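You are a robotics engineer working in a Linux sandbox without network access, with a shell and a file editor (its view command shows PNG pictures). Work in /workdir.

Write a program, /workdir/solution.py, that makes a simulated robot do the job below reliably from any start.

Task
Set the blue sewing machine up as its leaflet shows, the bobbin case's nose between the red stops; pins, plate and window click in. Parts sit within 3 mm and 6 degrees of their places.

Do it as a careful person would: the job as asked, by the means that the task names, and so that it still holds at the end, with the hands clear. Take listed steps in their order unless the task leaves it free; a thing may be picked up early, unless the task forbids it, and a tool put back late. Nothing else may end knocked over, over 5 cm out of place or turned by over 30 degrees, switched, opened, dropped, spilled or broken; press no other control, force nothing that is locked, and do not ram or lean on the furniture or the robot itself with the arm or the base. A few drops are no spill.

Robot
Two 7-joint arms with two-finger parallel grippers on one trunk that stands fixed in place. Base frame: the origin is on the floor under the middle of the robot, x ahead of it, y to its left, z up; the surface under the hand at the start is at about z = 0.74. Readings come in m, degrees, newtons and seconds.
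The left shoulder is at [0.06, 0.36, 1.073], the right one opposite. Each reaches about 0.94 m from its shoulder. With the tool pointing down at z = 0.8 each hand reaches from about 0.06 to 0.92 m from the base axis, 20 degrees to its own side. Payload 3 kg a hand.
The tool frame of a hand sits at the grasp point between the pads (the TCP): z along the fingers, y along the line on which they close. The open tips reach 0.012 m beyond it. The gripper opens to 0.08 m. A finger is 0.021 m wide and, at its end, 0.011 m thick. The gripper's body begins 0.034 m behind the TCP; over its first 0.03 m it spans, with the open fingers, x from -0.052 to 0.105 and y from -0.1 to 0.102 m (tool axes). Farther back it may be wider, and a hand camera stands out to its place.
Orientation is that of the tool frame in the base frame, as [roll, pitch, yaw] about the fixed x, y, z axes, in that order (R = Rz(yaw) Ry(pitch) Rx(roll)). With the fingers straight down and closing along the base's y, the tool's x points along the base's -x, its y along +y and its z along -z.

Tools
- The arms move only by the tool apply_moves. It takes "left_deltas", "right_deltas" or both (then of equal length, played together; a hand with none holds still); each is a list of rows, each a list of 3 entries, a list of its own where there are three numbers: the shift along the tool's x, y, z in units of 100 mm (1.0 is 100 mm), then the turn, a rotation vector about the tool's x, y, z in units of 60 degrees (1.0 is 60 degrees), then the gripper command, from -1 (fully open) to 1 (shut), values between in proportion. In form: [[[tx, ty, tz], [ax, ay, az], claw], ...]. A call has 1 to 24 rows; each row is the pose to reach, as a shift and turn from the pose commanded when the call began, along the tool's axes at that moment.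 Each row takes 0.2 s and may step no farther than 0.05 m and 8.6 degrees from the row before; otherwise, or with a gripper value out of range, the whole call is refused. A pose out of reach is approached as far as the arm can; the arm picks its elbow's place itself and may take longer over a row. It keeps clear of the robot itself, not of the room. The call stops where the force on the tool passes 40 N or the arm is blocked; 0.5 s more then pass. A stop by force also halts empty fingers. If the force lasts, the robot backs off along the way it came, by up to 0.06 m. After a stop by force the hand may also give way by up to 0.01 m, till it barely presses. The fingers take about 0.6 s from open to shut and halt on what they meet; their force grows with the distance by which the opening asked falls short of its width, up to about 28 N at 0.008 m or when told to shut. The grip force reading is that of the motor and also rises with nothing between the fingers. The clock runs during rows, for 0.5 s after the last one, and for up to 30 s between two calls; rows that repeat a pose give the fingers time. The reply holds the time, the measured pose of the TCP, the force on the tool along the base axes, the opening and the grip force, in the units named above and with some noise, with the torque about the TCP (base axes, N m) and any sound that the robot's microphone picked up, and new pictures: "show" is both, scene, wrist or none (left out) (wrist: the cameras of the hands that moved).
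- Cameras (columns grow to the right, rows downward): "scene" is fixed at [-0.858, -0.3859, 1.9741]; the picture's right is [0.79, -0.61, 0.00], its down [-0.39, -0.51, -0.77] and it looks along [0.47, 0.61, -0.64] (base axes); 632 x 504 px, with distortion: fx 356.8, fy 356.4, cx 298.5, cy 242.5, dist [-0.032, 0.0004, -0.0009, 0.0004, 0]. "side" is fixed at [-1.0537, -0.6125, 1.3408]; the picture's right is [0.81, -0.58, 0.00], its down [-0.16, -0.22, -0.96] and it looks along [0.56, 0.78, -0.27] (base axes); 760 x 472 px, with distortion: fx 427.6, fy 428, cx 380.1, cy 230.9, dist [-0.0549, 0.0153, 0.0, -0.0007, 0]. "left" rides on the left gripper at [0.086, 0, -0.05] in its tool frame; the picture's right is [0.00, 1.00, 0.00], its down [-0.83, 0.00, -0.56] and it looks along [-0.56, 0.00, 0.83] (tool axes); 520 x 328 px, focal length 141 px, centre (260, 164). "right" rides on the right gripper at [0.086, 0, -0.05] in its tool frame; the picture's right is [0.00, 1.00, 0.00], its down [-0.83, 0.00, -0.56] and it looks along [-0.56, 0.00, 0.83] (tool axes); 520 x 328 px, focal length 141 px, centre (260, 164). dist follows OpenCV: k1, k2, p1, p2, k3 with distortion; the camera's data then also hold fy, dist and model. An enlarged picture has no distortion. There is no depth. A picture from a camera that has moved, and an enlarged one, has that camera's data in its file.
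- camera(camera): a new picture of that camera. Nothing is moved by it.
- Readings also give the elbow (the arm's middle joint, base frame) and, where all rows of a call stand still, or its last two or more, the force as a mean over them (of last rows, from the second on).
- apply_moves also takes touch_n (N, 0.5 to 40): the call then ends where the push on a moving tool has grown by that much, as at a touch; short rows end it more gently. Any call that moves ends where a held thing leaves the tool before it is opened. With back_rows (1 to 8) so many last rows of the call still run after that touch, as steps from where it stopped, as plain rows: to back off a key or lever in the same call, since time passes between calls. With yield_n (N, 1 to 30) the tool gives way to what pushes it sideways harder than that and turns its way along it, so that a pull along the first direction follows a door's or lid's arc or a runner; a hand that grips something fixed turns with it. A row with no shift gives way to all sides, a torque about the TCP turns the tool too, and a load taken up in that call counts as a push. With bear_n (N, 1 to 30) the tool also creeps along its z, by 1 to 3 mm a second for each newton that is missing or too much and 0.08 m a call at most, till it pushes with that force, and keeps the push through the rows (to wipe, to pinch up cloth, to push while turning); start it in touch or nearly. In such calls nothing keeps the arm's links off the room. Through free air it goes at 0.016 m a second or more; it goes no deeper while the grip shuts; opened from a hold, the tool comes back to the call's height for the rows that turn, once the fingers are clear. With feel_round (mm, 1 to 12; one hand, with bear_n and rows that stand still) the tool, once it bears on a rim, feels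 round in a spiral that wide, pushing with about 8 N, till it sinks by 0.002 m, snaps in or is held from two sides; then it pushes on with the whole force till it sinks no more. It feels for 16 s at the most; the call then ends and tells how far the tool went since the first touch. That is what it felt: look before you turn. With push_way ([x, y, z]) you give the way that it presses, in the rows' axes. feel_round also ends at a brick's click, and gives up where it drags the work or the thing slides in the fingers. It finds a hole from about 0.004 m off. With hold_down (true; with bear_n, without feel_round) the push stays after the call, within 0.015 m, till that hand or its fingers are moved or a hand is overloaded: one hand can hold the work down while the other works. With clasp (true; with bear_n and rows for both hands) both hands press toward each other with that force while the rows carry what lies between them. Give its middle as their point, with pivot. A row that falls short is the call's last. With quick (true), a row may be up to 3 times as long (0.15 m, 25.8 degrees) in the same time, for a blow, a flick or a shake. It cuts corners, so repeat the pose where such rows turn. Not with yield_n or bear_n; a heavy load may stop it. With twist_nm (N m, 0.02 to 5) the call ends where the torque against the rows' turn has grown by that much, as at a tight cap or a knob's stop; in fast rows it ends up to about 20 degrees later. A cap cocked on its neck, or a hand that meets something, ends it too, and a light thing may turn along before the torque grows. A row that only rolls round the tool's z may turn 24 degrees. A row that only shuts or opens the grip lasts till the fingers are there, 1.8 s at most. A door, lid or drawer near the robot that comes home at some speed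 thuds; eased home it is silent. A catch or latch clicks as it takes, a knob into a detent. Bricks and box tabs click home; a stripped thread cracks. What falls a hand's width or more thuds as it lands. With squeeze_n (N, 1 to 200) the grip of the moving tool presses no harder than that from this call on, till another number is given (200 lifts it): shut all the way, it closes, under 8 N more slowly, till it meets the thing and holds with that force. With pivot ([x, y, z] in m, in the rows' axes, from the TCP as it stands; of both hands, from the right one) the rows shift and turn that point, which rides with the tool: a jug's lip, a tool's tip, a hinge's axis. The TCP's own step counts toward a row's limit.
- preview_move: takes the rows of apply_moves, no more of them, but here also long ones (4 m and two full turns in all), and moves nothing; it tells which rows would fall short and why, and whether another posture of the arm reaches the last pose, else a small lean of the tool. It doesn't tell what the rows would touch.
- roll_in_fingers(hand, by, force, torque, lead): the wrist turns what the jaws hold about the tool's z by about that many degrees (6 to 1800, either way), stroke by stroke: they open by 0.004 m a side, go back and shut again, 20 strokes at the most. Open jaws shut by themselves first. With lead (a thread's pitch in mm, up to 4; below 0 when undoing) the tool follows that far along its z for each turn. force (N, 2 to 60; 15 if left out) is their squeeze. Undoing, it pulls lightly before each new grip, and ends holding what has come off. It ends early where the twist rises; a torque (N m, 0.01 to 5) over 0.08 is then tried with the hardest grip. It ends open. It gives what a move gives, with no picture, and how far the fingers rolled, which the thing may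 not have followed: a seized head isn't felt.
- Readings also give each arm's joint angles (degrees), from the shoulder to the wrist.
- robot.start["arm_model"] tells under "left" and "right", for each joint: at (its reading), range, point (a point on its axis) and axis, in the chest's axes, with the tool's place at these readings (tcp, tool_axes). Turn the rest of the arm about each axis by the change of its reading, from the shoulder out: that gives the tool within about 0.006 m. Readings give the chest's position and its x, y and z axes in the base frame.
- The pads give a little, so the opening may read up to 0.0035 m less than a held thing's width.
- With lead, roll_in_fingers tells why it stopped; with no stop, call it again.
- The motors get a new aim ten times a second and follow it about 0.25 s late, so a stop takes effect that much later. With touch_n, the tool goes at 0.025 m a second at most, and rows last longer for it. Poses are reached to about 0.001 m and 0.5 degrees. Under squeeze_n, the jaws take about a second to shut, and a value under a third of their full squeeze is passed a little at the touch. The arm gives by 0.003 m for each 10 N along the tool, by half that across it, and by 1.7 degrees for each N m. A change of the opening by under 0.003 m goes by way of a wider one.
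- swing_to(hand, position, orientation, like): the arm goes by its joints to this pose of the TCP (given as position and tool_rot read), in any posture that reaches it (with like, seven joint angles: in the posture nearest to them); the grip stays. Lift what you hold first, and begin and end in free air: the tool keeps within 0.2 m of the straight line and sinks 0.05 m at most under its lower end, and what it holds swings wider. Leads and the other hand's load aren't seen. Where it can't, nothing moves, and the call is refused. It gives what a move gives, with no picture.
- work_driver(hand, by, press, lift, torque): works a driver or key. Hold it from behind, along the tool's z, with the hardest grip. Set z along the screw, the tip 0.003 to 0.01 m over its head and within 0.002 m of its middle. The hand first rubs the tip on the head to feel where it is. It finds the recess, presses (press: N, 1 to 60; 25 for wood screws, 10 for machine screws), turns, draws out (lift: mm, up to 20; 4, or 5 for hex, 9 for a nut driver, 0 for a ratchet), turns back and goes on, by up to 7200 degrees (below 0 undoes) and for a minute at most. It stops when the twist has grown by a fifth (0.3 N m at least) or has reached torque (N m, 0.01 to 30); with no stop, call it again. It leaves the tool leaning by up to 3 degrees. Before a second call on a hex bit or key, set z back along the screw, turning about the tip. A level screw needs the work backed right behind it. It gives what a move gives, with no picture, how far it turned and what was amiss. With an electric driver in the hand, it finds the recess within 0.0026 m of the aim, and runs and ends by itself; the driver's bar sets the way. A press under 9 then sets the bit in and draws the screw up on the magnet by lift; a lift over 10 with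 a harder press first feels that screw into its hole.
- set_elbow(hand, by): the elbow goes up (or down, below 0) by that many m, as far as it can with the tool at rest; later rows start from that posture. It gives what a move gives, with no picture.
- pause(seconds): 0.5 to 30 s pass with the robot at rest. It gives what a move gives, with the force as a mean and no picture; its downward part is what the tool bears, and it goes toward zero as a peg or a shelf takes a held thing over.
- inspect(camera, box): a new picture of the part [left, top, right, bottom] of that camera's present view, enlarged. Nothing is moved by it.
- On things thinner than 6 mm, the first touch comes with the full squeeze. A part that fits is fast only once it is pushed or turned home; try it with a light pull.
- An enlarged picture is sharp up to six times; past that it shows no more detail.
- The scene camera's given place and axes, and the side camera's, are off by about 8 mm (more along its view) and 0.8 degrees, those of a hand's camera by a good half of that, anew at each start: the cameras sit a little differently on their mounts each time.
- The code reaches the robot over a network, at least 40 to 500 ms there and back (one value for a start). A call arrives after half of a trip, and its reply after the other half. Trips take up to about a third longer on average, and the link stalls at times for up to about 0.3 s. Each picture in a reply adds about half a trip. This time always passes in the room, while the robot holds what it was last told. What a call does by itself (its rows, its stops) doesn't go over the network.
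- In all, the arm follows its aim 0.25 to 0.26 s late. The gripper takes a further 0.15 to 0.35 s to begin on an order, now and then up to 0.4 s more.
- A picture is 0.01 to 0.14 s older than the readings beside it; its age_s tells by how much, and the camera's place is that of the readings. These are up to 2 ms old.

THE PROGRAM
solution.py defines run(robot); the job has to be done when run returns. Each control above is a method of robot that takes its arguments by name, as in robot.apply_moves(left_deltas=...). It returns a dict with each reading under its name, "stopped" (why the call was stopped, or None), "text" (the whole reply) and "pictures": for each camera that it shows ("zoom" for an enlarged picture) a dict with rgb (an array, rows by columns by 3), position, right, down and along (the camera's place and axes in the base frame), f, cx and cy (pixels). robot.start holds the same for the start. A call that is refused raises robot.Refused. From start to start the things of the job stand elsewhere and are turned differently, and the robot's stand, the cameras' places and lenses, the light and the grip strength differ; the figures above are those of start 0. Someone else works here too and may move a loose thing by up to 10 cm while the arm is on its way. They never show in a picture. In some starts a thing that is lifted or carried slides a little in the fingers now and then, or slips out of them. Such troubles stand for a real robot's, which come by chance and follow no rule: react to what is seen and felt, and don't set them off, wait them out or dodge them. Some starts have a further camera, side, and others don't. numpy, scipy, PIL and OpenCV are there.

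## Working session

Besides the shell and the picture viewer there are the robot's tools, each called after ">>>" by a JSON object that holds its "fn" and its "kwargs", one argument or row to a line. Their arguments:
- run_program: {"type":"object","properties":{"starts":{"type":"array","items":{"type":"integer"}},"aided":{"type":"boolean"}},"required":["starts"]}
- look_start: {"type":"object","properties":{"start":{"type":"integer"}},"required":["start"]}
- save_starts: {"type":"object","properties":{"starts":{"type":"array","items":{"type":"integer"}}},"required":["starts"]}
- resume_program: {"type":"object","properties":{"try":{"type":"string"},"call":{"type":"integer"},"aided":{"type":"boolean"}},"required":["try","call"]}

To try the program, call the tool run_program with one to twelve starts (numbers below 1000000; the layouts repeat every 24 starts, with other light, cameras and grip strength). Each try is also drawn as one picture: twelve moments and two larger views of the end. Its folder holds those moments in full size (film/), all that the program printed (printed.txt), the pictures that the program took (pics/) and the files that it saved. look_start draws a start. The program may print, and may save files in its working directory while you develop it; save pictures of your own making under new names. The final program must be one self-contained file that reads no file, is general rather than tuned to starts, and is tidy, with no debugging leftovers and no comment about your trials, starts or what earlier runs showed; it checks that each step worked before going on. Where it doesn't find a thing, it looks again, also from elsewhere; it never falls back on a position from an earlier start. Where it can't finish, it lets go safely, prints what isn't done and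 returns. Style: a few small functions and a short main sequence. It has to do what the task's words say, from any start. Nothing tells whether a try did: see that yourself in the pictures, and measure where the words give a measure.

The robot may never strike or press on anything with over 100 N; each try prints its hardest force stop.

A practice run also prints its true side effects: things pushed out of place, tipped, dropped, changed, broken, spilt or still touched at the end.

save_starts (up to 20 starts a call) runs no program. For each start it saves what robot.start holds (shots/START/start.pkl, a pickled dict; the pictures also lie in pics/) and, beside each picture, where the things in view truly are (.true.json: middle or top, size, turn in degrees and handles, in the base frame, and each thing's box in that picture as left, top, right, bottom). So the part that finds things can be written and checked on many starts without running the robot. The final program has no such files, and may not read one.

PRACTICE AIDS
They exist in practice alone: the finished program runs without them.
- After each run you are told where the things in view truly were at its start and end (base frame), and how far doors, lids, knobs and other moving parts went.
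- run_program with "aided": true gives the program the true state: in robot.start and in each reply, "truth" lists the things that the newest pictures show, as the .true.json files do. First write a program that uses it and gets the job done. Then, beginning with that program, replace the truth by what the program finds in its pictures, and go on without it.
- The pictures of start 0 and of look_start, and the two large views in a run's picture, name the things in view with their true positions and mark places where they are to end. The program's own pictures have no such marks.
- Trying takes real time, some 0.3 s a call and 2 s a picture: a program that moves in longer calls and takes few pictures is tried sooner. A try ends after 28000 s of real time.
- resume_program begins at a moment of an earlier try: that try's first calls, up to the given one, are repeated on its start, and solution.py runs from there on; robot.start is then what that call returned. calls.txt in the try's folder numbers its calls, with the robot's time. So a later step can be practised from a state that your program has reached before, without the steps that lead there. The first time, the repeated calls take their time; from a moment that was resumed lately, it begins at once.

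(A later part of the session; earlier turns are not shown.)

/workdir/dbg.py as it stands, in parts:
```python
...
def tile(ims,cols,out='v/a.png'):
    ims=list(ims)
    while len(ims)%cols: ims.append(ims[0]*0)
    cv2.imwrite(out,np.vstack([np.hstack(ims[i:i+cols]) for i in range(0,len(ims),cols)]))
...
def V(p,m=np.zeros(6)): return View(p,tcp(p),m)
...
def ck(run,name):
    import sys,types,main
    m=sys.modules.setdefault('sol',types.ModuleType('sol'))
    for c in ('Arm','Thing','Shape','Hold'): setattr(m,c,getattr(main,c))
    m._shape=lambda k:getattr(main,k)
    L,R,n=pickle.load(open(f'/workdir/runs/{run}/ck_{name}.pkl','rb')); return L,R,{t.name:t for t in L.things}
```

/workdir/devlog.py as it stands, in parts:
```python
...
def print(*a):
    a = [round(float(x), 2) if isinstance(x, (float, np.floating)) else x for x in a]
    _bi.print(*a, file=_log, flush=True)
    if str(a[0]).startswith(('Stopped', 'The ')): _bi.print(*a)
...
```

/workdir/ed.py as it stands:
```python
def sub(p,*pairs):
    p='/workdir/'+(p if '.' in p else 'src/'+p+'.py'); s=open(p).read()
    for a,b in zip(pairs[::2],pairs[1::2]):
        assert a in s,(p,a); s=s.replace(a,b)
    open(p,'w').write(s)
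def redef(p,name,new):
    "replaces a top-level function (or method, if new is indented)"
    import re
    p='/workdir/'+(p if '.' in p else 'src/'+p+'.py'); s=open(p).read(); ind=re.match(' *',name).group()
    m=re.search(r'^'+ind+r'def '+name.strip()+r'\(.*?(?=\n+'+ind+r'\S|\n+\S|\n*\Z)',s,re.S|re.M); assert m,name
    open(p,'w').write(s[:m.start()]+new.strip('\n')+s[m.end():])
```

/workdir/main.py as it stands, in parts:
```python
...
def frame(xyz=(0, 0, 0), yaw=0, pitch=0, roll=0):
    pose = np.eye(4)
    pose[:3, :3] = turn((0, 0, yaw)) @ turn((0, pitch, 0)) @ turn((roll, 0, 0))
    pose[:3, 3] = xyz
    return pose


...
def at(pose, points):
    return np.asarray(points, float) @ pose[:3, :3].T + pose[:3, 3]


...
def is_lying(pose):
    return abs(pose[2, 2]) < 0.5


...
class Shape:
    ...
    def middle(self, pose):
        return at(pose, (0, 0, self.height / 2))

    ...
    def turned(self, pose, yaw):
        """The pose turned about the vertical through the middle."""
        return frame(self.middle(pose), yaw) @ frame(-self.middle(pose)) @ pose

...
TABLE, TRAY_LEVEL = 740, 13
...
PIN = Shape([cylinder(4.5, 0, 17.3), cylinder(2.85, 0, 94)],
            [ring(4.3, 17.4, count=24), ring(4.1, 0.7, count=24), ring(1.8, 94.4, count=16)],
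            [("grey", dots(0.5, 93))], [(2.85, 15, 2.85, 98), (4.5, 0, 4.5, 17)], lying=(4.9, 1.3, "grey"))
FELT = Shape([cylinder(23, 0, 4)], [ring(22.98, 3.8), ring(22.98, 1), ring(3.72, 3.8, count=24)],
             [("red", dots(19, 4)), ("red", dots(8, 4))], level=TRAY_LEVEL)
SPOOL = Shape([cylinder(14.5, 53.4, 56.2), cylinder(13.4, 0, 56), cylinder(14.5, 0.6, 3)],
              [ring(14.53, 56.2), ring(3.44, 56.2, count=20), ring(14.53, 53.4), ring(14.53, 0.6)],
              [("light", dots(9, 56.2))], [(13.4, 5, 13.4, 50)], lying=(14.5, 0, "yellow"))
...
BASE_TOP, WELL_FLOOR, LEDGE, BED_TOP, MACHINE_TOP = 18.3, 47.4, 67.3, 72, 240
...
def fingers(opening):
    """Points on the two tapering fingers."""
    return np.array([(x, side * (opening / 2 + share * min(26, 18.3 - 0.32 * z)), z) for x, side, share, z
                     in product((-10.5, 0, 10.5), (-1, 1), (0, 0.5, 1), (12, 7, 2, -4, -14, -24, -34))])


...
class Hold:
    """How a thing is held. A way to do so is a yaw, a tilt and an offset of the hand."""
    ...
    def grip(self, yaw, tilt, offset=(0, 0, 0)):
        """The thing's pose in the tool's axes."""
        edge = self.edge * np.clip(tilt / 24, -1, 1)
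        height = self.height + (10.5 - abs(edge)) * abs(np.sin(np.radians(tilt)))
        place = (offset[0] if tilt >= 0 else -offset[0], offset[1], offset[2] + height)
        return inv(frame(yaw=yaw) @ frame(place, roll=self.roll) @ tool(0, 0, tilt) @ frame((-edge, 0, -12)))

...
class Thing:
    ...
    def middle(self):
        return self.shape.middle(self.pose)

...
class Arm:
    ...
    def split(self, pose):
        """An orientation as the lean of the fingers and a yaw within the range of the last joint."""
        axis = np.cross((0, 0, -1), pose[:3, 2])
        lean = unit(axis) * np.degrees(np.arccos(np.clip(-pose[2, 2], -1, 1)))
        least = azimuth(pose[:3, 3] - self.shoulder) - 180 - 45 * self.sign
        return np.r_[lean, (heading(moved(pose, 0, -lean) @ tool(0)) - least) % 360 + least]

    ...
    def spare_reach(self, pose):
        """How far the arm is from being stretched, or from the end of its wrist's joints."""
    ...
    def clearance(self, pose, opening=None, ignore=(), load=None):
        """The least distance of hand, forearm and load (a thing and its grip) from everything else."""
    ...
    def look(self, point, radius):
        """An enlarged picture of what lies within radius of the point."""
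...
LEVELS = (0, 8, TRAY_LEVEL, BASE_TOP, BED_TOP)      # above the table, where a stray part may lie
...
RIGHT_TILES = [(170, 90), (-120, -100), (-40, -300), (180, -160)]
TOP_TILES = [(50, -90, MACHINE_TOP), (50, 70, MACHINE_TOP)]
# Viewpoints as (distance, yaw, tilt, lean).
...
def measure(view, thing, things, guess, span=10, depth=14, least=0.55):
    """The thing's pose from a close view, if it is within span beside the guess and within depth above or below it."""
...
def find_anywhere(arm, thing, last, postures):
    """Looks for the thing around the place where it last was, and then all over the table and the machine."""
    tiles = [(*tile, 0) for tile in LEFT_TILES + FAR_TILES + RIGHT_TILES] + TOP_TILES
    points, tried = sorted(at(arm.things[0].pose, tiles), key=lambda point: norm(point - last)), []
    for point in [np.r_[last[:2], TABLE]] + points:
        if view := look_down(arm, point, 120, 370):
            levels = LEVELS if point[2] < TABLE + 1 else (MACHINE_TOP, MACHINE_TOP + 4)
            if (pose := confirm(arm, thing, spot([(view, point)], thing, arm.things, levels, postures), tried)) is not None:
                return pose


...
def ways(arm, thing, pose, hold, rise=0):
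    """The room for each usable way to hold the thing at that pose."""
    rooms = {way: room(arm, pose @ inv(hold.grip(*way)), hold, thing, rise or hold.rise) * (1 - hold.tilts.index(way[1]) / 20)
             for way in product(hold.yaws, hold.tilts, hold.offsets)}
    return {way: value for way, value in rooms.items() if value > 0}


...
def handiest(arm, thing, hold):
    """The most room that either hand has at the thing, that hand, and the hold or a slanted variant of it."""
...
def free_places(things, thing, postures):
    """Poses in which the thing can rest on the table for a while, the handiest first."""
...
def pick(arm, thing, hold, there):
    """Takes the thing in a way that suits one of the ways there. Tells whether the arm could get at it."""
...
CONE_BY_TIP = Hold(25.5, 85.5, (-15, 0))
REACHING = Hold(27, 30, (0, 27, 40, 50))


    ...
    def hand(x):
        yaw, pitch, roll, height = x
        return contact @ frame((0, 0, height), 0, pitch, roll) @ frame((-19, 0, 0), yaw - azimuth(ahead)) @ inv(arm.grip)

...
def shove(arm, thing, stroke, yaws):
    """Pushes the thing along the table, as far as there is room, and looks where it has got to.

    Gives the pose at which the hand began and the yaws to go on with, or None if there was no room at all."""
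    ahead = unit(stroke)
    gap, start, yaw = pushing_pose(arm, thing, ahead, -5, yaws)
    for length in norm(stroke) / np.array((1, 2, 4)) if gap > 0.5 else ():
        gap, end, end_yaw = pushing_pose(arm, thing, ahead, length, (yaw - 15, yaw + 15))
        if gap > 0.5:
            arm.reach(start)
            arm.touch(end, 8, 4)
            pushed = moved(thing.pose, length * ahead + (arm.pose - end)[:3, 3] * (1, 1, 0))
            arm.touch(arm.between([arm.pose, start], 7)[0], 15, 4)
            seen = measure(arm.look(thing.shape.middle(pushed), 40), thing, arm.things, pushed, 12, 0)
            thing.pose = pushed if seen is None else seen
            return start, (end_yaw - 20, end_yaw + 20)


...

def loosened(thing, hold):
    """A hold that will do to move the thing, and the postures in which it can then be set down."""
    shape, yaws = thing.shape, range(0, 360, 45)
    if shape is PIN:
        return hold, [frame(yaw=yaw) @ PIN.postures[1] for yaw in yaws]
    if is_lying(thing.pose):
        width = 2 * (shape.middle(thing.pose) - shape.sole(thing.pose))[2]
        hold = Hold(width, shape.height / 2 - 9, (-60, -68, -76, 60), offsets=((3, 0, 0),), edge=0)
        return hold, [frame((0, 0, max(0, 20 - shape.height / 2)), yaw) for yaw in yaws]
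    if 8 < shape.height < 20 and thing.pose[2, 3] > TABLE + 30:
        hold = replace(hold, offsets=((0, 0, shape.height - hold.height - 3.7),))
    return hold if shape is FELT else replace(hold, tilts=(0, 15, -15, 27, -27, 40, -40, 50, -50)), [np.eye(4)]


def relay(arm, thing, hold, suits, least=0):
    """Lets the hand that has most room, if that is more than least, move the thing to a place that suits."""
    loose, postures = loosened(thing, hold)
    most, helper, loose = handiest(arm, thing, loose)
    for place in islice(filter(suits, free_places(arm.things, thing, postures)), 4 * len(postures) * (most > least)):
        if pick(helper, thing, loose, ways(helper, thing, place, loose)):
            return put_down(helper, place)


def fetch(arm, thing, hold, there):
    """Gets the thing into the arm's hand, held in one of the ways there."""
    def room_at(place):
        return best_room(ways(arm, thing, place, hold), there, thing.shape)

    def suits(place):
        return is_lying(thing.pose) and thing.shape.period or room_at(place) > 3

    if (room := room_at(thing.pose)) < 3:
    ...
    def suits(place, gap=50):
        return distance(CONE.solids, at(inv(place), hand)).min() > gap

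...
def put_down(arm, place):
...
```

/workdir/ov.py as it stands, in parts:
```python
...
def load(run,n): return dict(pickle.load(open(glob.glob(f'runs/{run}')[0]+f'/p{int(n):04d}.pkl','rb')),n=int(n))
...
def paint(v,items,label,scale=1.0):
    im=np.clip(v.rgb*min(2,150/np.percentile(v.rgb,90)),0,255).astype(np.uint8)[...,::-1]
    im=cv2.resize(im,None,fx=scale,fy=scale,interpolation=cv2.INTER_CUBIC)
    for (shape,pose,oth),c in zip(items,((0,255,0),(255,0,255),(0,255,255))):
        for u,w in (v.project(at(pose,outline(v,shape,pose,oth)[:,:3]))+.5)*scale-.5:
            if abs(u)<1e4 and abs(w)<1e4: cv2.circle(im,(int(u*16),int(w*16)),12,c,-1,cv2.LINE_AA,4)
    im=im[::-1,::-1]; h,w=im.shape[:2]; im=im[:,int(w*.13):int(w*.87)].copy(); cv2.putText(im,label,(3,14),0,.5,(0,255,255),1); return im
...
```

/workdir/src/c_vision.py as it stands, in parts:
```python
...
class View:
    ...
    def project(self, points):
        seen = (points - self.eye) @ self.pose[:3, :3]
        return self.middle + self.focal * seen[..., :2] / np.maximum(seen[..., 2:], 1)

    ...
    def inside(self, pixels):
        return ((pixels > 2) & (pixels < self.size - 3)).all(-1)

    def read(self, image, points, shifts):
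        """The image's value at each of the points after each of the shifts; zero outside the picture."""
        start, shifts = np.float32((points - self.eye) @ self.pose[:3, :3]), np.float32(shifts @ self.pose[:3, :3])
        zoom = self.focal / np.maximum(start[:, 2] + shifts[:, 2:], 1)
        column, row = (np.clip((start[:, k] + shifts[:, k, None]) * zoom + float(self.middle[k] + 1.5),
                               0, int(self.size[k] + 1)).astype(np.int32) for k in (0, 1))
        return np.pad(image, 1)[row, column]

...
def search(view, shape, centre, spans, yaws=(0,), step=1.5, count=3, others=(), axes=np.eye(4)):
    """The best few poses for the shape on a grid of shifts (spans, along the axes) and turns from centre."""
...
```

```bash
cd /workdir && cat > t73.py <<'E'
from ov import *
ims=[]
for n in (421,424,427,430,433,436,439,444,447,450,453,456,459,462):
    p=load('055_start119',n); v=V(p,p['mount'])
    pose=frame((736,-268,812))
    px=v.project(SPOOL.middle(pose))
    print(n,p['cam'],v.eye.round(),px.round(),v.inside(px))
    if v.inside(px): ims.append(paint(v,[(SPOOL,pose,[])],str(n)))
tile(ims,3)
E
python3 t73.py
```

```text
421 right [ 597. -303. 1297.] [289.  20.] True
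424 right [ 602. -163. 1296.] [121.  -4.] False
427 right [ 547. -310. 1111.] [305. 362.] False
430 right [ 547. -157. 1108.] [ 26. 327.] False
433 right [ 757. -468. 1055.] [683.  50.] False
436 right [ 605. -159.  939.] [-198.   79.] False
439 right [ 624. -492. 1109.] [685. 202.] False
444 left [ 593.   52. 1106.] [-167.  393.] False
447 left [ 650.   69. 1052.] [-362.  188.] False
450 left [ 691.  137. 1012.] [-746.   52.] False
453 left [ 649.  170. 1105.] [-446.  301.] False
456 left [ 594.  295. 1106.] [-631.  338.] False
459 left [ 701.  296. 1084.] [-950.   78.] False
462 left [ 667.  432. 1107.] [-1157.    94.] False
```

```bash
cd /workdir && cat > t74.py <<'E'
import re,glob
for d in sorted(glob.glob('runs/0[45]*')):
    try: t=open(d+'/log.txt').read()
    except: continue
    if 'DROP' in t: continue
    parts=re.split(r'^== ',t,flags=re.M)[1:]
    if not parts: continue
    n=0;o=''
    for part in parts:
        L=part.split('\n'); name=L[0].split(':')[0]
        for i,l in enumerate(L):
            if 'left the tool' in l:
                prev=[x.split()[0] for x in L[1:i] if x.startswith('  ') and not x.startswith('   ')]
                nxt=[x for x in L[i:] if x.startswith('spot')][:1]
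                o+=f"\n     {name}: after {prev[-1] if prev else ''} {'THUD' if 'thud' in l else ''} row {re.search(r'row (.+?) ',l)[1]} -> {nxt[0][5:50] if nxt else ''} {'STOP '+[x for x in L if x.startswith('Stopped')][0][9:50] if any(x.startswith('Stopped') for x in L) else 'ok'}"
    print(d[5:],len(parts),o)
E
python3 t74.py
```

```text
040_start32 15 
040_start33 4 
040_start35 15 
     hook: after width  row 3 -> hook 0.91 (array([552., 337., 740.]), np.Fals ok
     right felt: after width THUD row 14 -> right felt 0.97 (array([583.,   9., 740.]), n ok
040_start37 15 
040_start38 9 
040_start47 7 
042_start32 2 
045_start54 5 
045_start60 1 
045_start62 10 
045_start66 1 
046_start54 16 
     attachment: after width  row 3 -> attachment 0.82[159. 492.  26.] 0.50[165. 480 ok
046_start60 1 
046_start62 10 
     plate: after width  row 3 -> plate 0.97[-72. 242.   2.] ok
046_start66 1 
047_start28 10 
     left pin: after width THUD row 13 -> left pin 0.63[-41. 366.   4.]L 0.48[-51. 162. STOP the left pin could not be fitted. Not fit
047_start60 8 
047_start62 15 
047_start66 15 
048_start60 2 
050_start25 5 
050_start41 5 
050_start45 5 
050_start64 2 
050_start71 5 
050_start84 3 
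051_start0 1 
052_start0 1 
053_start108 14 
053_start49 17 
     spool holder: after width  row 7 -> spool holder 0.91[-124.  369.    6.] 0.54[-12 ok
053_start88 1 
054_start86 17 
054_start88 1 
054_start93 10 
054_start95 1 
055_start112 14 
     window: after held  row 5 ->  ok
     spool: after width  row 8 -> spool 0.59[ 62. 216.  14.]L STOP the spool could not be fitted. Not fitted
055_start117 17 
055_start119 14 
     spool: after width THUD row 20 -> spool STOP the spool was not found. Not fitted: spoo
```

```bash
cd /workdir && python3 ov.py 055_112:390:spool 055_112:395:spool 055_112:401:spool 055_112:578:spool && grep -n "SH\[" ov.py | head -2
```

```text
22:            name=[k for k in SH if k.startswith(name) or k.endswith(name)][0]; sh,pose=SH[name],p['things'][name]
```

View /workdir/v/a.png

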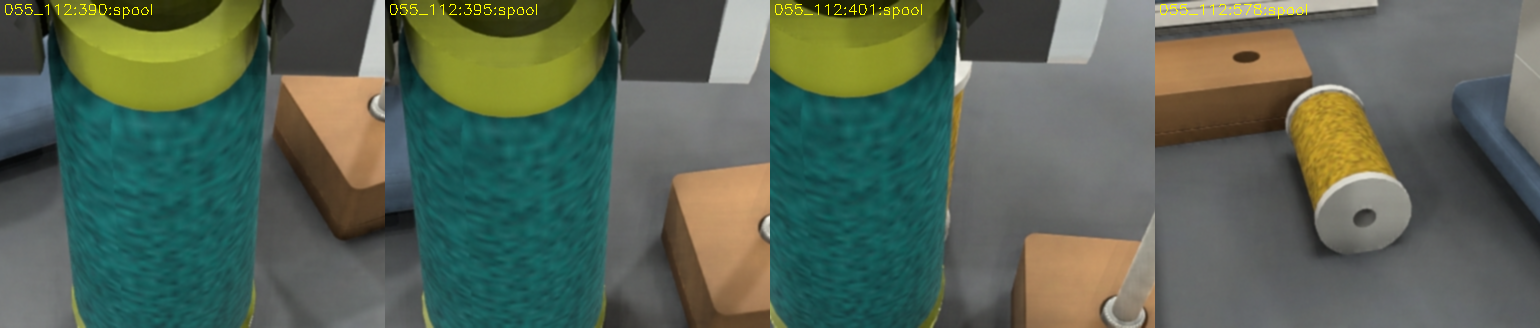

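```bash
cd /workdir && cat > t75.py <<'E'
from dbg import *
L,R,T=ck('055_start112','end')
sp=T['spool']; M=inv(T['machine'].pose)
for t in L.things:
    if t.pose is not None: print(t.name, at(M,t.middle).round(), end='; ')
print(); print(sp.pose.round(2))
for flip in (0,180):
    sp.pose=sp.shape.turned(sp.pose,flip)
    for arm in L,R:
        for tilts in [(-60,-68,-76,60),(-90,90),(-45,45),(-110,110),(-130,130)]:
            hold=Hold(29,SPOOL.height/2-9,tilts,offsets=((3,0,0),),edge=0)
            w=ways(arm,sp,sp.pose,hold)
            print(flip,arm.side,tilts,[(k[:2],round(v,1)) for k,v in sorted(w.items(),key=lambda i:-i[1])[:3]])
E
python3 t75.py; cat fake.py
```

```text
machine [ -0.   0. 129.]; leaflet [  2.   4. 135.]; plate [-18. 105.  70.]; left felt [ 52.  20. 242.]; right felt [ 52. -60. 242.]; tray [ 38. 443.   4.]; window [-18. 105.  75.]; spool holder [-42. 431.   6.]; cone [-70. 210.  48.]; spool [ 62. 217.  14.]; bobbin case [-18. 105.  57.]; pin block [133. 264.  11.]; wound bobbin [-18. 105.  60.]; attachment [-72.  75.  46.]; hook [-18. 105.  53.]; bare bobbin [-91. 523.   6.]; right pin [ 52. -60. 269.]; left pin [ 52.  20. 269.]; 
[[ -0.    -0.05  -1.   748.53]
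 [  0.    -1.     0.05 -34.96]
 [ -1.     0.     0.   754.5 ]
 [  0.     0.     0.     1.  ]]
0 left (-60, -68, -76, 60) []
0 left (-90, 90) []
0 left (-45, 45) []
0 left (-110, 110) []
0 left (-130, 130) []
0 right (-60, -68, -76, 60) []
0 right (-90, 90) []
0 right (-45, 45) []
0 right (-110, 110) []
0 right (-130, 130) []
180 left (-60, -68, -76, 60) []
180 left (-90, 90) []
180 left (-45, 45) []
180 left (-110, 110) []
180 left (-130, 130) []
180 right (-60, -68, -76, 60) []
180 right (-90, 90) []
180 right (-45, 45) []
180 right (-110, 110) []
180 right (-130, 130) []
"planner-only dry runs: fake.py layouts..."
from sim import *
import sys,time,os
from multiprocessing import Pool
REN={'case':'bobbin case','wound':'wound bobbin','bare':'bare bobbin','holder':'spool holder','felt':'left felt','felt2':'right felt','pin':'left pin','pin2':'right pin','block':'pin block'}
class Bot:
    start=S0
    def preview_move(s,**k): return {'text':''}
    def swing_to(s,**k): return None
LOG=[]; OUT=[]
def play(self,poses,**o):
    for P in poses:
        if self.held:
            M=self.things[0].pose; a=self.pose[:3,3]; LOG.append((norm(P[:3,3]-a),*at(inv(M),(P@self.grip)[:3,3])))
        self.pose=P
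    if self.held: self.held.pose=self.pose@self.grip
    self.width=max(self.opening,self.held.w if self.held else 0)
def close_on(arm,thing,hold,grip): arm.opening=0; thing.w=arm.width=hold.width-1; arm.held,arm.grip=thing,inv(arm.pose)@thing.pose
def finish(arm,part,step,seat,clicks):
    part.pose=seat; how=step.press
    if how:
        arm.other.park(); arm.opening=how.opening; tips = frame((-10.5 * min(how.tilt / 15, 1), 0, -12)); home=tool(at(seat, (0, 0, how.height)), how.yaw, how.tilt) @ tips
        arm.reach(moved(home,(-3,0,20))); g=min(arm.clearance(raised(home,u),how.opening,[part]) for u in (0,10))
        if g<1.5: OUT.append(f'press{g:.1f}')
    if part.shape is CASE and not face(arm,part,arm.pose): OUT.append('noface')
_note=Arm.note
def note(self,r):
    if r is None: self.pose=tool((570,430*self.sign,TABLE+400)); OUT.append('swing')
    else: _note(self,r)
def find_again(arm,thing): raise Trouble('again')
Arm.play=play; Arm.note=note; Arm.is_twisted=lambda s:False
main.measure=lambda *a:None; Arm.look=lambda *a:None; main.close_on=close_on; main.finish=finish; main.look_at=lambda *a:None; main.check_grip=lambda *a:None; main.find_again=find_again
def pr(*a):
    if len(a)>2 and str(a[2])=='way': OUT.append(f'{a[1][0]}{a[3][0]}/{a[3][1]:.0f}:{a[4]:.0f}')
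    if 'shove' in str(a[0]): OUT.append(f'S{a[1]:.0f}{a[2].round().astype(int).tolist()}')
    if str(a[0]).startswith('Trying'): OUT.append('!!'+a[0][13:])
main.print=pr
def setup(k):
    L,R,T=world(k); L.other,R.other=R,L; L.robot=R.robot=Bot()
    if 'pin2' not in T:
        T['pin2']=Thing('pin2',PIN,T['pin'].pose@frame((0,-55,0))); L.things.append(T['pin2'])
    for t in L.things: t.name=REN.get(t.name,t.name)
    T={t.name:t for t in L.things}
    L.pose=tool((570,430,1140)); R.pose=tool((570,-430,1140))
    return L,R,T
def one(k):
    L,R,T=setup(k); lines=[]; t0=time.process_time()
    LOG.clear(); OUT.clear(); main.clear_well(L,T['cone'])
    if OUT: lines.append('clear '+' '.join(OUT)+str(at(inv(T['machine'].pose),T['cone'].middle).round()))
    for st in STEPS:
        if st.name=='right pin':
            LOG.clear(); OUT.clear()
            try: main.push_out(R,T['spool'],T['cone'])
            except Trouble as e:
                OUT.append('FAIL '+str(e))
                for a in L,R: a.held=None; a.pose=tool((570,430*a.sign,1140))
            if OUT: lines.append('push '+' '.join(OUT)+str(at(inv(T['machine'].pose),T['spool'].middle).round()))
        if os.environ.get('ONLY') and st.name not in os.environ['ONLY'].split(','):
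            T[st.name].pose=T['machine'].pose@frame(st.seat); continue
        LOG.clear(); OUT.clear(); seat=T['machine'].pose@frame(st.seat)
        try: main.carry_out(L if st.side=='left' else R,T[st.name],st,seat)
        except Trouble as e:
            OUT.append('FAIL'); T[st.name].pose=seat
            for a in L,R: a.held=None; a.pose=tool((570,430*a.sign,1140))
        g=np.array(LOG) if LOG else np.zeros((1,4))
        if os.environ.get('ALL') or any(o[0] not in 'lr' or float(o.split(':')[1])<3 for o in OUT) or len(OUT)>(1 if st.side=='left' else 2): lines.append(f"{st.name[-9:]:9s} len {g[:,0].sum():4.0f} high {g[g[:,3]>130,0].sum():4.0f} zmax {g[:,3].max():3.0f} xmin {g[:,1].min():4.0f} "+' '.join(OUT))
    return f'-- {k} cpu {time.process_time()-t0:.0f}\n'+'\n'.join(lines)
if __name__=='__main__':
    with Pool(2) as P:
        for r in P.imap(one,[int(a) for a in sys.argv[1:]]): print(r)
```

```bash
cd /workdir && cp -r src src_055 && cat ed.py && grep -n "print(" src/*.py | cut -c1-150 && awk 'length>120{print FILENAME": "FNR": "length}' src/*.py
```

```text
def sub(p,*pairs):
    p='/workdir/'+(p if '.' in p else 'src/'+p+'.py'); s=open(p).read()
    for a,b in zip(pairs[::2],pairs[1::2]):
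        assert a in s,(p,a); s=s.replace(a,b)
    open(p,'w').write(s)
def redef(p,name,new):
    "replaces a top-level function (or method, if new is indented)"
    import re
    p='/workdir/'+(p if '.' in p else 'src/'+p+'.py'); s=open(p).read(); ind=re.match(' *',name).group()
    m=re.search(r'^'+ind+r'def '+name.strip()+r'\(.*?(?=\n+'+ind+r'\S|\n+\S|\n*\Z)',s,re.S|re.M); assert m,name
    open(p,'w').write(s[:m.start()]+new.strip('\n')+s[m.end():])
src/c_vision.py:216:    print("  mount", len(matches), "of", len(views), np.median(abs(misfit(x))))
src/e_find.py:37:    print(arm.side, len(views), arm.mount.round(2), pose[:3, 3].round(2), round(heading(pose), 2))
src/e_find.py:102:    print("spot", thing.name, *[f"{s:.2f}{at(inv(things[0].pose), shape.middle(p)).round()}{'L' * int(is_lying(p))}" for s, p in fou
src/e_find.py:173:    print("  measure", thing.name, *(["9 9 9 9"] if best[1] is None else [(best[1] - guess)[:3, 3], round(heading(inv(guess) @ best[
src/f_handle.py:96:    print("  width", arm.width)
src/f_handle.py:133:            print(" ", arm.side, "way", way, round(here[way], 1), later, round(there[later], 1))
src/f_handle.py:158:    print("  shove", value(best), best)
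src/f_handle.py:305:    print("  held", round(arm.width, 1), "agree", round(agreement(view, shape, thing.pose, pads), 2), round(agreement(view, shape,
src/f_handle.py:343:        print("  lowered", (arm.pose - hand)[:3, 3])
src/f_handle.py:352:        print("  lowered", (arm.pose - hand)[:3, 3])
src/f_handle.py:369:    print("  put down", (arm.pose - hand)[:3, 3])
src/f_handle.py:407:        print("  pressed", (arm.pose - home)[:3, 3], arm.clicks, arm.torque - torque)
src/h_main.py:29:    print(f"Trying again: {trouble}.")
src/h_main.py:78:        print(f"Stopped: {trouble}. Not fitted: {', '.join(step.name for step in steps)}.")
src/h_main.py:83:            print(f"The {arm.side} hand stays where it is: {trouble}.")
src/d_arm.py: 43: 130
src/d_arm.py: 132: 121
src/e_find.py: 102: 151
src/e_find.py: 115: 122
src/e_find.py: 173: 161
src/e_find.py: 209: 124
src/f_handle.py: 7: 121
src/f_handle.py: 17: 126
src/f_handle.py: 151: 121
src/f_handle.py: 199: 123
src/f_handle.py: 305: 223
src/g_steps.py: 32: 130
```

```bash
cd /workdir && cat > e8.py <<'E'
from ed import *
import re,glob
for f in glob.glob('src/*.py'):
    if 'h_main' in f: continue
    s=open(f).read(); s=re.sub(r'^( +print\(.*)$',r'\1 #D',s,flags=re.M); open(f,'w').write(s)
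sub('e_find','TOP_TILES = [(50, -90, MACHINE_TOP), (50, 70, MACHINE_TOP)]',
 'MACHINE_TILES = [(-30, -85, BED_TOP), (-20, 80, BED_TOP), (50, -90, MACHINE_TOP), (50, 70, MACHINE_TOP)]',
 'RIGHT_TILES] + TOP_TILES','RIGHT_TILES] + MACHINE_TILES',
 'levels = LEVELS if point[2] < TABLE + 1 else (MACHINE_TOP, MACHINE_TOP + 4)','levels = LEVELS if point[2] < TABLE + MACHINE_TOP - 1 else (MACHINE_TOP, MACHINE_TOP + 4)')
redef('f_handle','loosened','''
def across(shape, tilts):
    """A hold round the middle of a thing that has fallen over."""
    return Hold(2 * shape.middle(shape.postures[1])[2], shape.height / 2 - 9, tilts, offsets=((3, 0, 0),), edge=0)


def loosened(thing, hold):
    """Holds that will do to move the thing, the best first, each with the postures in which it can be set down."""
    shape, yaws = thing.shape, range(0, 360, 45)
    if is_lying(thing.pose):
        fallen = [frame(yaw=yaw) @ shape.postures[1] for yaw in yaws]
        if shape is not PIN:
            yield across(shape, RIGHTING), [frame((0, 0, max(0, 20 - shape.height / 2)), yaw) for yaw in yaws]
        yield hold if shape is PIN else across(shape, (90, -90)), fallen
        yield across(shape, (70, -70, 110, -110, 45, -45, 135, -135)), fallen
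        if shape.height < 70:
            yield Hold(shape.height, shape.height / 2, (0,), offsets=((0, 4, 0),), gap=4, roll=90), fallen
    else:
        if 8 < shape.height < 20 and thing.pose[2, 3] > TABLE + 30:
            hold = replace(hold, offsets=((0, 0, shape.height - hold.height - 3.7),))
        yield hold if shape is FELT else replace(hold, tilts=(0, 15, -15, 27, -27, 40, -40, 50, -50)), [np.eye(4)]
''')
redef('f_handle','relay','''
def relay(arm, thing, hold, suits, least=0):
    """Lets the hand that has most room, if that is more than least, move the thing to a place that suits."""
    for loose, postures in loosened(thing, hold):
        most, helper, loose = handiest(arm, thing, loose)
        places = filter(suits, free_places(arm.things, thing, postures))
        for place in islice(places, 4 * len(postures) if most > least else 0):
            if pick(helper, thing, loose, ways(helper, thing, place, loose)):
                return put_down(helper, place)
''')
sub('f_handle','''        return is_lying(thing.pose) and thing.shape.period or room_at(place) > 3
''','''        if is_lying(place) and thing.shape is not PIN:
            return max(ways(arm, thing, place, across(thing.shape, RIGHTING)).values(), default=0) > 3
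        return room_at(place) > 3
''','REACHING = Hold(27, 30, (0, 27, 40, 50))','REACHING = Hold(27, 30, (0, 27, 40, 50))\nRIGHTING = (-60, -68, -76, 60)      # tilts with which a fallen thing can be stood up',
'''            seen = measure(arm.look(thing.shape.middle(pushed), 40), thing, arm.things, pushed, 12, 0)
            thing.pose = pushed if seen is None else seen
''','''            views = (hand.look(thing.shape.middle(pushed), 40) for hand in (arm, arm.other))
            poses = (measure(view, thing, arm.things, pushed, 12, 0) for view in views)
            thing.pose = next((pose for pose in poses if pose is not None), pushed)
''')
E
python3 e8.py; cat > build.sh <<'E'
#!/bin/bash
cd /workdir; cat src/*.py > main.py
if [ $# -eq 0 ]; then grep -v '#D$' main.py > solution.py; else cat main.py ${@} > solution.py; fi; python3 -m py_compile solution.py
E
./build.sh devlog.py d1.py; cat > t75.py <<'E'
from dbg import *
import time
L,R,T=ck('055_start112','end')
sp=T['spool']; M=inv(T['machine'].pose)
for hold,_ in loosened(sp,None):
    for arm in L,R:
        t=time.time(); w=ways(arm,sp,sp.pose,hold)
        print(arm.side,hold.tilts,[(k[:2],round(v,1)) for k,v in sorted(w.items(),key=lambda i:-i[1])[:3]],round(time.time()-t,1))
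h=sp.pose@inv(hold.grip(0,0,(0,4,0))); print(at(inv(sp.pose),at(h,[(0,0,12),(0,28,12),(0,0,-30)])))
E
python3 t75.py
```

```text
left (-60, -68, -76, 60) [] 0.1
right (-60, -68, -76, 60) [] 0.1
left (90, -90) [] 0.1
right (90, -90) [] 0.1
left (70, -70, 110, -110, 45, -45, 135, -135) [] 0.2
right (70, -70, 110, -110, 45, -45, 135, -135) [] 0.2
left (0,) [] 0.0
right (0,) [] 0.0
[[  0.    4.   28.1]
 [  0.    4.   56.1]
 [  0.  -38.   28.1]]
```

```bash
cd /workdir && cat > t75.py <<'E'
from dbg import *
L,R,T=ck('055_start112','end')
sp=T['spool']; M=inv(T['machine'].pose)
hold=list(loosened(sp,None))[-1][0]
for arm in L,R:
  for yaw in hold.yaws:
    h=sp.pose@inv(hold.grip(yaw,0,(0,4,0)))
    if h[2,2]<-.4:
        g={t.name:round(arm.clearance(h,64,[x for x in arm.things if x is not t]),1) for t in arm.things if t is not sp}
        print(arm.side,yaw,h[:3,2].round(2),h[:3,0].round(2),round(arm.spare_reach(h)),round(at(h,fingers(64))[:,2].min()-TABLE,1),sorted(g.items(),key=lambda i:i[1])[:2])
E
python3 t75.py
```

```text
left 210 [ 0.04  0.86 -0.5 ] [-0.03 -0.5  -0.87] -98 3.4 [('machine', np.float64(-60.0)), ('leaflet', np.float64(-49.0))]
left 225 [ 0.04  0.71 -0.71] [-0.04 -0.71 -0.71] -63 4.2 [('machine', np.float64(-57.8)), ('plate', np.float64(-42.2))]
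left 240 [ 0.03  0.5  -0.87] [-0.04 -0.86 -0.5 ] -29 5.8 [('machine', np.float64(-83.9)), ('plate', np.float64(-20.0))]
left 255 [ 0.01  0.26 -0.97] [-0.05 -0.96 -0.26] -19 7.9 [('machine', np.float64(-62.1)), ('pin block', np.float64(-1.2))]
left 270 [ 0.  0. -1.] [-0.05 -1.   -0.  ] -12 10.5 [('machine', np.float64(-6.5)), ('pin block', np.float64(-1.5))]
left 285 [-0.01 -0.26 -0.97] [-0.05 -0.96  0.26] -5 7.9 [('machine', np.float64(-10.2)), ('pin block', np.float64(-2.9))]
left 300 [-0.03 -0.5  -0.87] [-0.04 -0.86  0.5 ] 1 5.8 [('machine', np.float64(-4.9)), ('pin block', np.float64(-2.9))]
left 315 [-0.04 -0.71 -0.71] [-0.04 -0.71  0.71] 6 4.2 [('pin block', np.float64(-4.9)), ('tray', np.float64(6.1))]
left 330 [-0.04 -0.86 -0.5 ] [-0.03 -0.5   0.87] 10 3.4 [('pin block', np.float64(-14.5)), ('machine', np.float64(-5.0))]
right 210 [ 0.04  0.86 -0.5 ] [-0.03 -0.5  -0.87] 102 3.4 [('machine', np.float64(-60.0)), ('leaflet', np.float64(-49.0))]
right 225 [ 0.04  0.71 -0.71] [-0.04 -0.71 -0.71] 104 4.2 [('machine', np.float64(-57.8)), ('plate', np.float64(-42.2))]
right 240 [ 0.03  0.5  -0.87] [-0.04 -0.86 -0.5 ] 98 5.8 [('machine', np.float64(-83.9)), ('plate', np.float64(-20.0))]
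right 255 [ 0.01  0.26 -0.97] [-0.05 -0.96 -0.26] 84 7.9 [('machine', np.float64(-62.1)), ('pin block', np.float64(-1.2))]
right 270 [ 0.  0. -1.] [-0.05 -1.   -0.  ] 62 10.5 [('machine', np.float64(-35.8)), ('pin block', np.float64(-1.5))]
right 285 [-0.01 -0.26 -0.97] [-0.05 -0.96  0.26] 34 7.9 [('machine', np.float64(-10.2)), ('pin block', np.float64(-2.9))]
right 300 [-0.03 -0.5  -0.87] [-0.04 -0.86  0.5 ] 0 5.8 [('machine', np.float64(-4.9)), ('pin block', np.float64(-2.9))]
right 315 [-0.04 -0.71 -0.71] [-0.04 -0.71  0.71] -35 4.2 [('pin block', np.float64(-4.9)), ('tray', np.float64(6.1))]
right 330 [-0.04 -0.86 -0.5 ] [-0.03 -0.5   0.87] -71 3.4 [('pin block', np.float64(-14.5)), ('machine', np.float64(-5.0))]
```

```bash
cd /workdir && sed -i 's/^SEED, WHICH = .*/SEED, WHICH = 1, ()\nSTEPS[:] = STEPS[6:]/' drop.py && ./build.sh devlog.py d1.py drop.py
```

```text
(no output)
```

>>> {"fn": "run_program", "kwargs": {
  "starts": [0,2,3],
  "aided": true
}}

```text
start 0: the program ran to its end; ended at 838 s after 521 calls; force stops 0; side effects: none; picture: runs/056_start0/film.png
truly, at the start (base frame, m): rotary hook middle [0.564, 0.068, 0.746], turned -2.0 degrees; bobbin case middle [0.568, 0.171, 0.746], turned 163.0 degrees; wound bobbin middle [0.561, 0.228, 0.746], turned -105.0 degrees; bare bobbin middle [0.564, 0.324, 0.746], turned -115.0 degrees; flat-bed attachment middle [0.812, 0.263, 0.766], turned 92.0 degrees; spool felt middle [0.69, 0.18, 0.755], turned -90.0 degrees; spool felt middle [0.69, 0.11, 0.755], turned -90.0 degrees; sewing cone middle [0.804, 0.398, 0.788], turned 13.0 degrees; thread spool middle [0.712, 0.015, 0.768], turned 77.0 degrees; spool holder middle [0.63, 0.004, 0.746], turned -112.0 degrees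; hook plate middle [0.69, 0.315, 0.755], turned -90.0 degrees; bobbin window middle [0.69, 0.235, 0.758], turned -90.0 degrees; spool pin middle [0.837, 0.102, 0.793], turned -86.0 degrees; spool pin middle [0.84, 0.047, 0.793], turned -86.0 degrees; blue sewing machine stitch dial middle [0.665, -0.312, 0.875], turned to 0.0 degrees (shut 0.0, open 240.0); blue sewing machine handwheel middle [0.708, -0.374, 0.925], turned to 0.0 degrees (shut 0.0, open 360.0)
truly, at the end (base frame, m): rotary hook middle [0.564, 0.068, 0.746], turned -2.0 degrees; bobbin case middle [0.568, 0.171, 0.746], turned 163.0 degrees; wound bobbin middle [0.561, 0.228, 0.746], turned -105.0 degrees; bare bobbin middle [0.697, -0.328, 0.989], turned -69.0 degrees; flat-bed attachment middle [0.812, 0.263, 0.766], turned 92.0 degrees; spool felt middle [0.643, -0.104, 0.799], turned -75.0 degrees; spool felt middle [0.711, -0.18, 0.982], turned -158.0 degrees; sewing cone middle [0.71, -0.18, 1.032], turned 119.0 degrees; thread spool middle [0.711, -0.26, 1.008], turned 47.0 degrees; spool holder middle [0.709, -0.26, 1.043], turned -29.0 degrees; hook plate middle [0.69, 0.315, 0.755], turned -90.0 degrees; bobbin window middle [0.69, 0.235, 0.758], turned -90.0 degrees; spool pin middle [0.722, 0.13, 0.749], turned 48.0 degrees; spool pin middle [0.649, 0.082, 0.744], turned 9.0 degrees; blue sewing machine handwheel middle [0.708, -0.374, 0.925], turned to -0.0 degrees (shut 0.0, open 360.0); blue sewing machine stitch dial middle [0.665, -0.312, 0.875], turned to 0.0 degrees (shut 0.0, open 240.0)
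truly, parts that move: blue sewing machine stitch dial turns from 0 (shut) to 240 (open) degrees: 0 at the start, 0 to 0 on the way, 0 at the end; blue sewing machine handwheel turns from 0 (shut) to 360 (open) degrees: 0 at the start, 0 to 0 on the way, -0 at the end
Stopped: the right pin was not found
Stopped: the left pin could not be fitted
Stopped: the right felt was not found

start 2: the program ran to its end; ended at 1017 s after 582 calls; force stops 0; side effects: none; picture: runs/056_start2/film.png
truly, at the start (base frame, m): rotary hook middle [0.701, 0.024, 0.746], turned -75.0 degrees; bobbin case middle [0.557, 0.128, 0.746], turned -54.0 degrees; wound bobbin middle [0.54, 0.19, 0.746], turned -123.0 degrees; bare bobbin middle [0.528, 0.259, 0.746], turned -19.0 degrees; flat-bed attachment middle [0.813, 0.357, 0.766], turned 57.0 degrees; spool felt middle [0.696, 0.197, 0.755], turned -91.0 degrees; spool felt middle [0.696, 0.127, 0.755], turned -91.0 degrees; sewing cone middle [0.561, 0.398, 0.788], turned -168.0 degrees; thread spool middle [0.514, -0.009, 0.768], turned 167.0 degrees; spool holder middle [0.621, 0.031, 0.746], turned 32.0 degrees; hook plate middle [0.698, 0.332, 0.755], turned -91.0 degrees; bobbin window middle [0.697, 0.252, 0.758], turned -91.0 degrees; spool pin middle [0.833, 0.081, 0.793], turned -105.0 degrees; spool pin middle [0.819, 0.028, 0.793], turned -105.0 degrees; blue sewing machine stitch dial middle [0.665, -0.312, 0.875], turned to 0.0 degrees (shut 0.0, open 240.0); blue sewing machine middle [0.658, -0.2, 0.869], turned -90.0 degrees
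truly, at the end (base frame, m): rotary hook middle [0.701, 0.024, 0.746], turned -75.0 degrees; bobbin case middle [0.557, 0.128, 0.746], turned -54.0 degrees; wound bobbin middle [0.54, 0.19, 0.746], turned -123.0 degrees; bare bobbin middle [0.697, -0.328, 0.989], turned -24.0 degrees; flat-bed attachment middle [0.813, 0.357, 0.766], turned 57.0 degrees; spool felt middle [0.71, -0.181, 0.982], turned 109.0 degrees; spool felt middle [0.71, -0.26, 0.982], turned 45.0 degrees; sewing cone middle [0.71, -0.18, 1.032], turned 111.0 degrees; thread spool middle [0.711, -0.26, 1.012], turned -137.0 degrees; spool holder middle [0.71, -0.261, 1.046], turned 111.0 degrees; hook plate middle [0.698, 0.332, 0.755], turned -91.0 degrees; bobbin window middle [0.697, 0.252, 0.758], turned -91.0 degrees; spool pin middle [0.736, 0.066, 0.749], turned 146.0 degrees; spool pin middle [0.682, 0.09, 0.749], turned -117.0 degrees; blue sewing machine handwheel middle [0.708, -0.374, 0.925], turned to 0.0 degrees (shut 0.0, open 360.0); blue sewing machine stitch dial middle [0.665, -0.312, 0.875], turned to 0.0 degrees (shut 0.0, open 240.0)
truly, parts that move: blue sewing machine stitch dial turns from 0 (shut) to 240 (open) degrees: 0 at the start, 0 to 0 on the way, 0 at the end; blue sewing machine handwheel turns from 0 (shut) to 360 (open) degrees: 0 at the start, 0 to 0 on the way, 0 at the end
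Stopped: the right pin was not found
Stopped: the left pin could not be fitted

start 3: the program ran to its end; ended at 1220 s after 628 calls; force stops 0; side effects: none; picture: runs/056_start3/film.png
truly, at the start (base frame, m): rotary hook middle [0.519, 0.085, 0.746], turned -6.0 degrees; bobbin case middle [0.577, 0.064, 0.746], turned -169.0 degrees; wound bobbin middle [0.596, 0.196, 0.746], turned -100.0 degrees; bare bobbin middle [0.607, 0.25, 0.746], turned -116.0 degrees; flat-bed attachment middle [0.535, 0.307, 0.766], turned 88.0 degrees; spool felt middle [0.682, 0.254, 0.755], turned -87.0 degrees; spool felt middle [0.685, 0.184, 0.755], turned -87.0 degrees; sewing cone middle [0.827, 0.391, 0.788], turned 163.0 degrees; thread spool middle [0.678, 0.07, 0.768], turned 73.0 degrees; spool holder middle [0.822, 0.199, 0.746], turned -157.0 degrees; hook plate middle [0.675, 0.389, 0.755], turned -87.0 degrees; bobbin window middle [0.679, 0.309, 0.758], turned -87.0 degrees; spool pin middle [0.785, 0.129, 0.793], turned -62.0 degrees; spool pin middle [0.811, 0.081, 0.793], turned -62.0 degrees; blue sewing machine stitch dial middle [0.665, -0.262, 0.875], turned to 0.0 degrees (shut 0.0, open 240.0); blue sewing machine middle [0.658, -0.15, 0.869], turned -90.0 degrees
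truly, at the end (base frame, m): rotary hook middle [0.519, 0.085, 0.746], turned -6.0 degrees; bobbin case middle [0.577, 0.064, 0.746], turned -169.0 degrees; wound bobbin middle [0.593, 0.196, 0.746], turned -104.0 degrees; bare bobbin middle [0.607, 0.25, 0.746], turned -115.0 degrees; flat-bed attachment middle [0.535, 0.307, 0.766], turned 88.0 degrees; spool felt middle [0.71, -0.129, 0.982], turned -114.0 degrees; spool felt middle [0.633, 0.161, 0.745], turned -29.0 degrees; sewing cone middle [0.71, -0.13, 1.032], turned 56.0 degrees; thread spool middle [0.71, -0.211, 1.008], turned 27.0 degrees; spool holder middle [0.71, -0.211, 1.043], turned -108.0 degrees; hook plate middle [0.675, 0.389, 0.755], turned -87.0 degrees; bobbin window middle [0.679, 0.309, 0.758], turned -87.0 degrees; spool pin middle [0.616, 0.24, 0.744], turned 13.0 degrees; spool pin middle [0.599, 0.225, 0.744], turned 19.0 degrees; blue sewing machine handwheel middle [0.708, -0.324, 0.925], turned to 0.0 degrees (shut 0.0, open 360.0); blue sewing machine stitch dial middle [0.665, -0.262, 0.875], turned to 0.0 degrees (shut 0.0, open 240.0)
truly, parts that move: blue sewing machine stitch dial turns from 0 (shut) to 240 (open) degrees: 0 at the start, 0 to 0 on the way, 0 at the end; blue sewing machine handwheel turns from 0 (shut) to 360 (open) degrees: 0 at the start, 0 to 0 on the way, 0 at the end
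Stopped: the right pin was not found
Stopped: the left pin could not be fitted
Stopped: the right felt could not be fitted
Stopped: the bare bobbin could not be fitted
```

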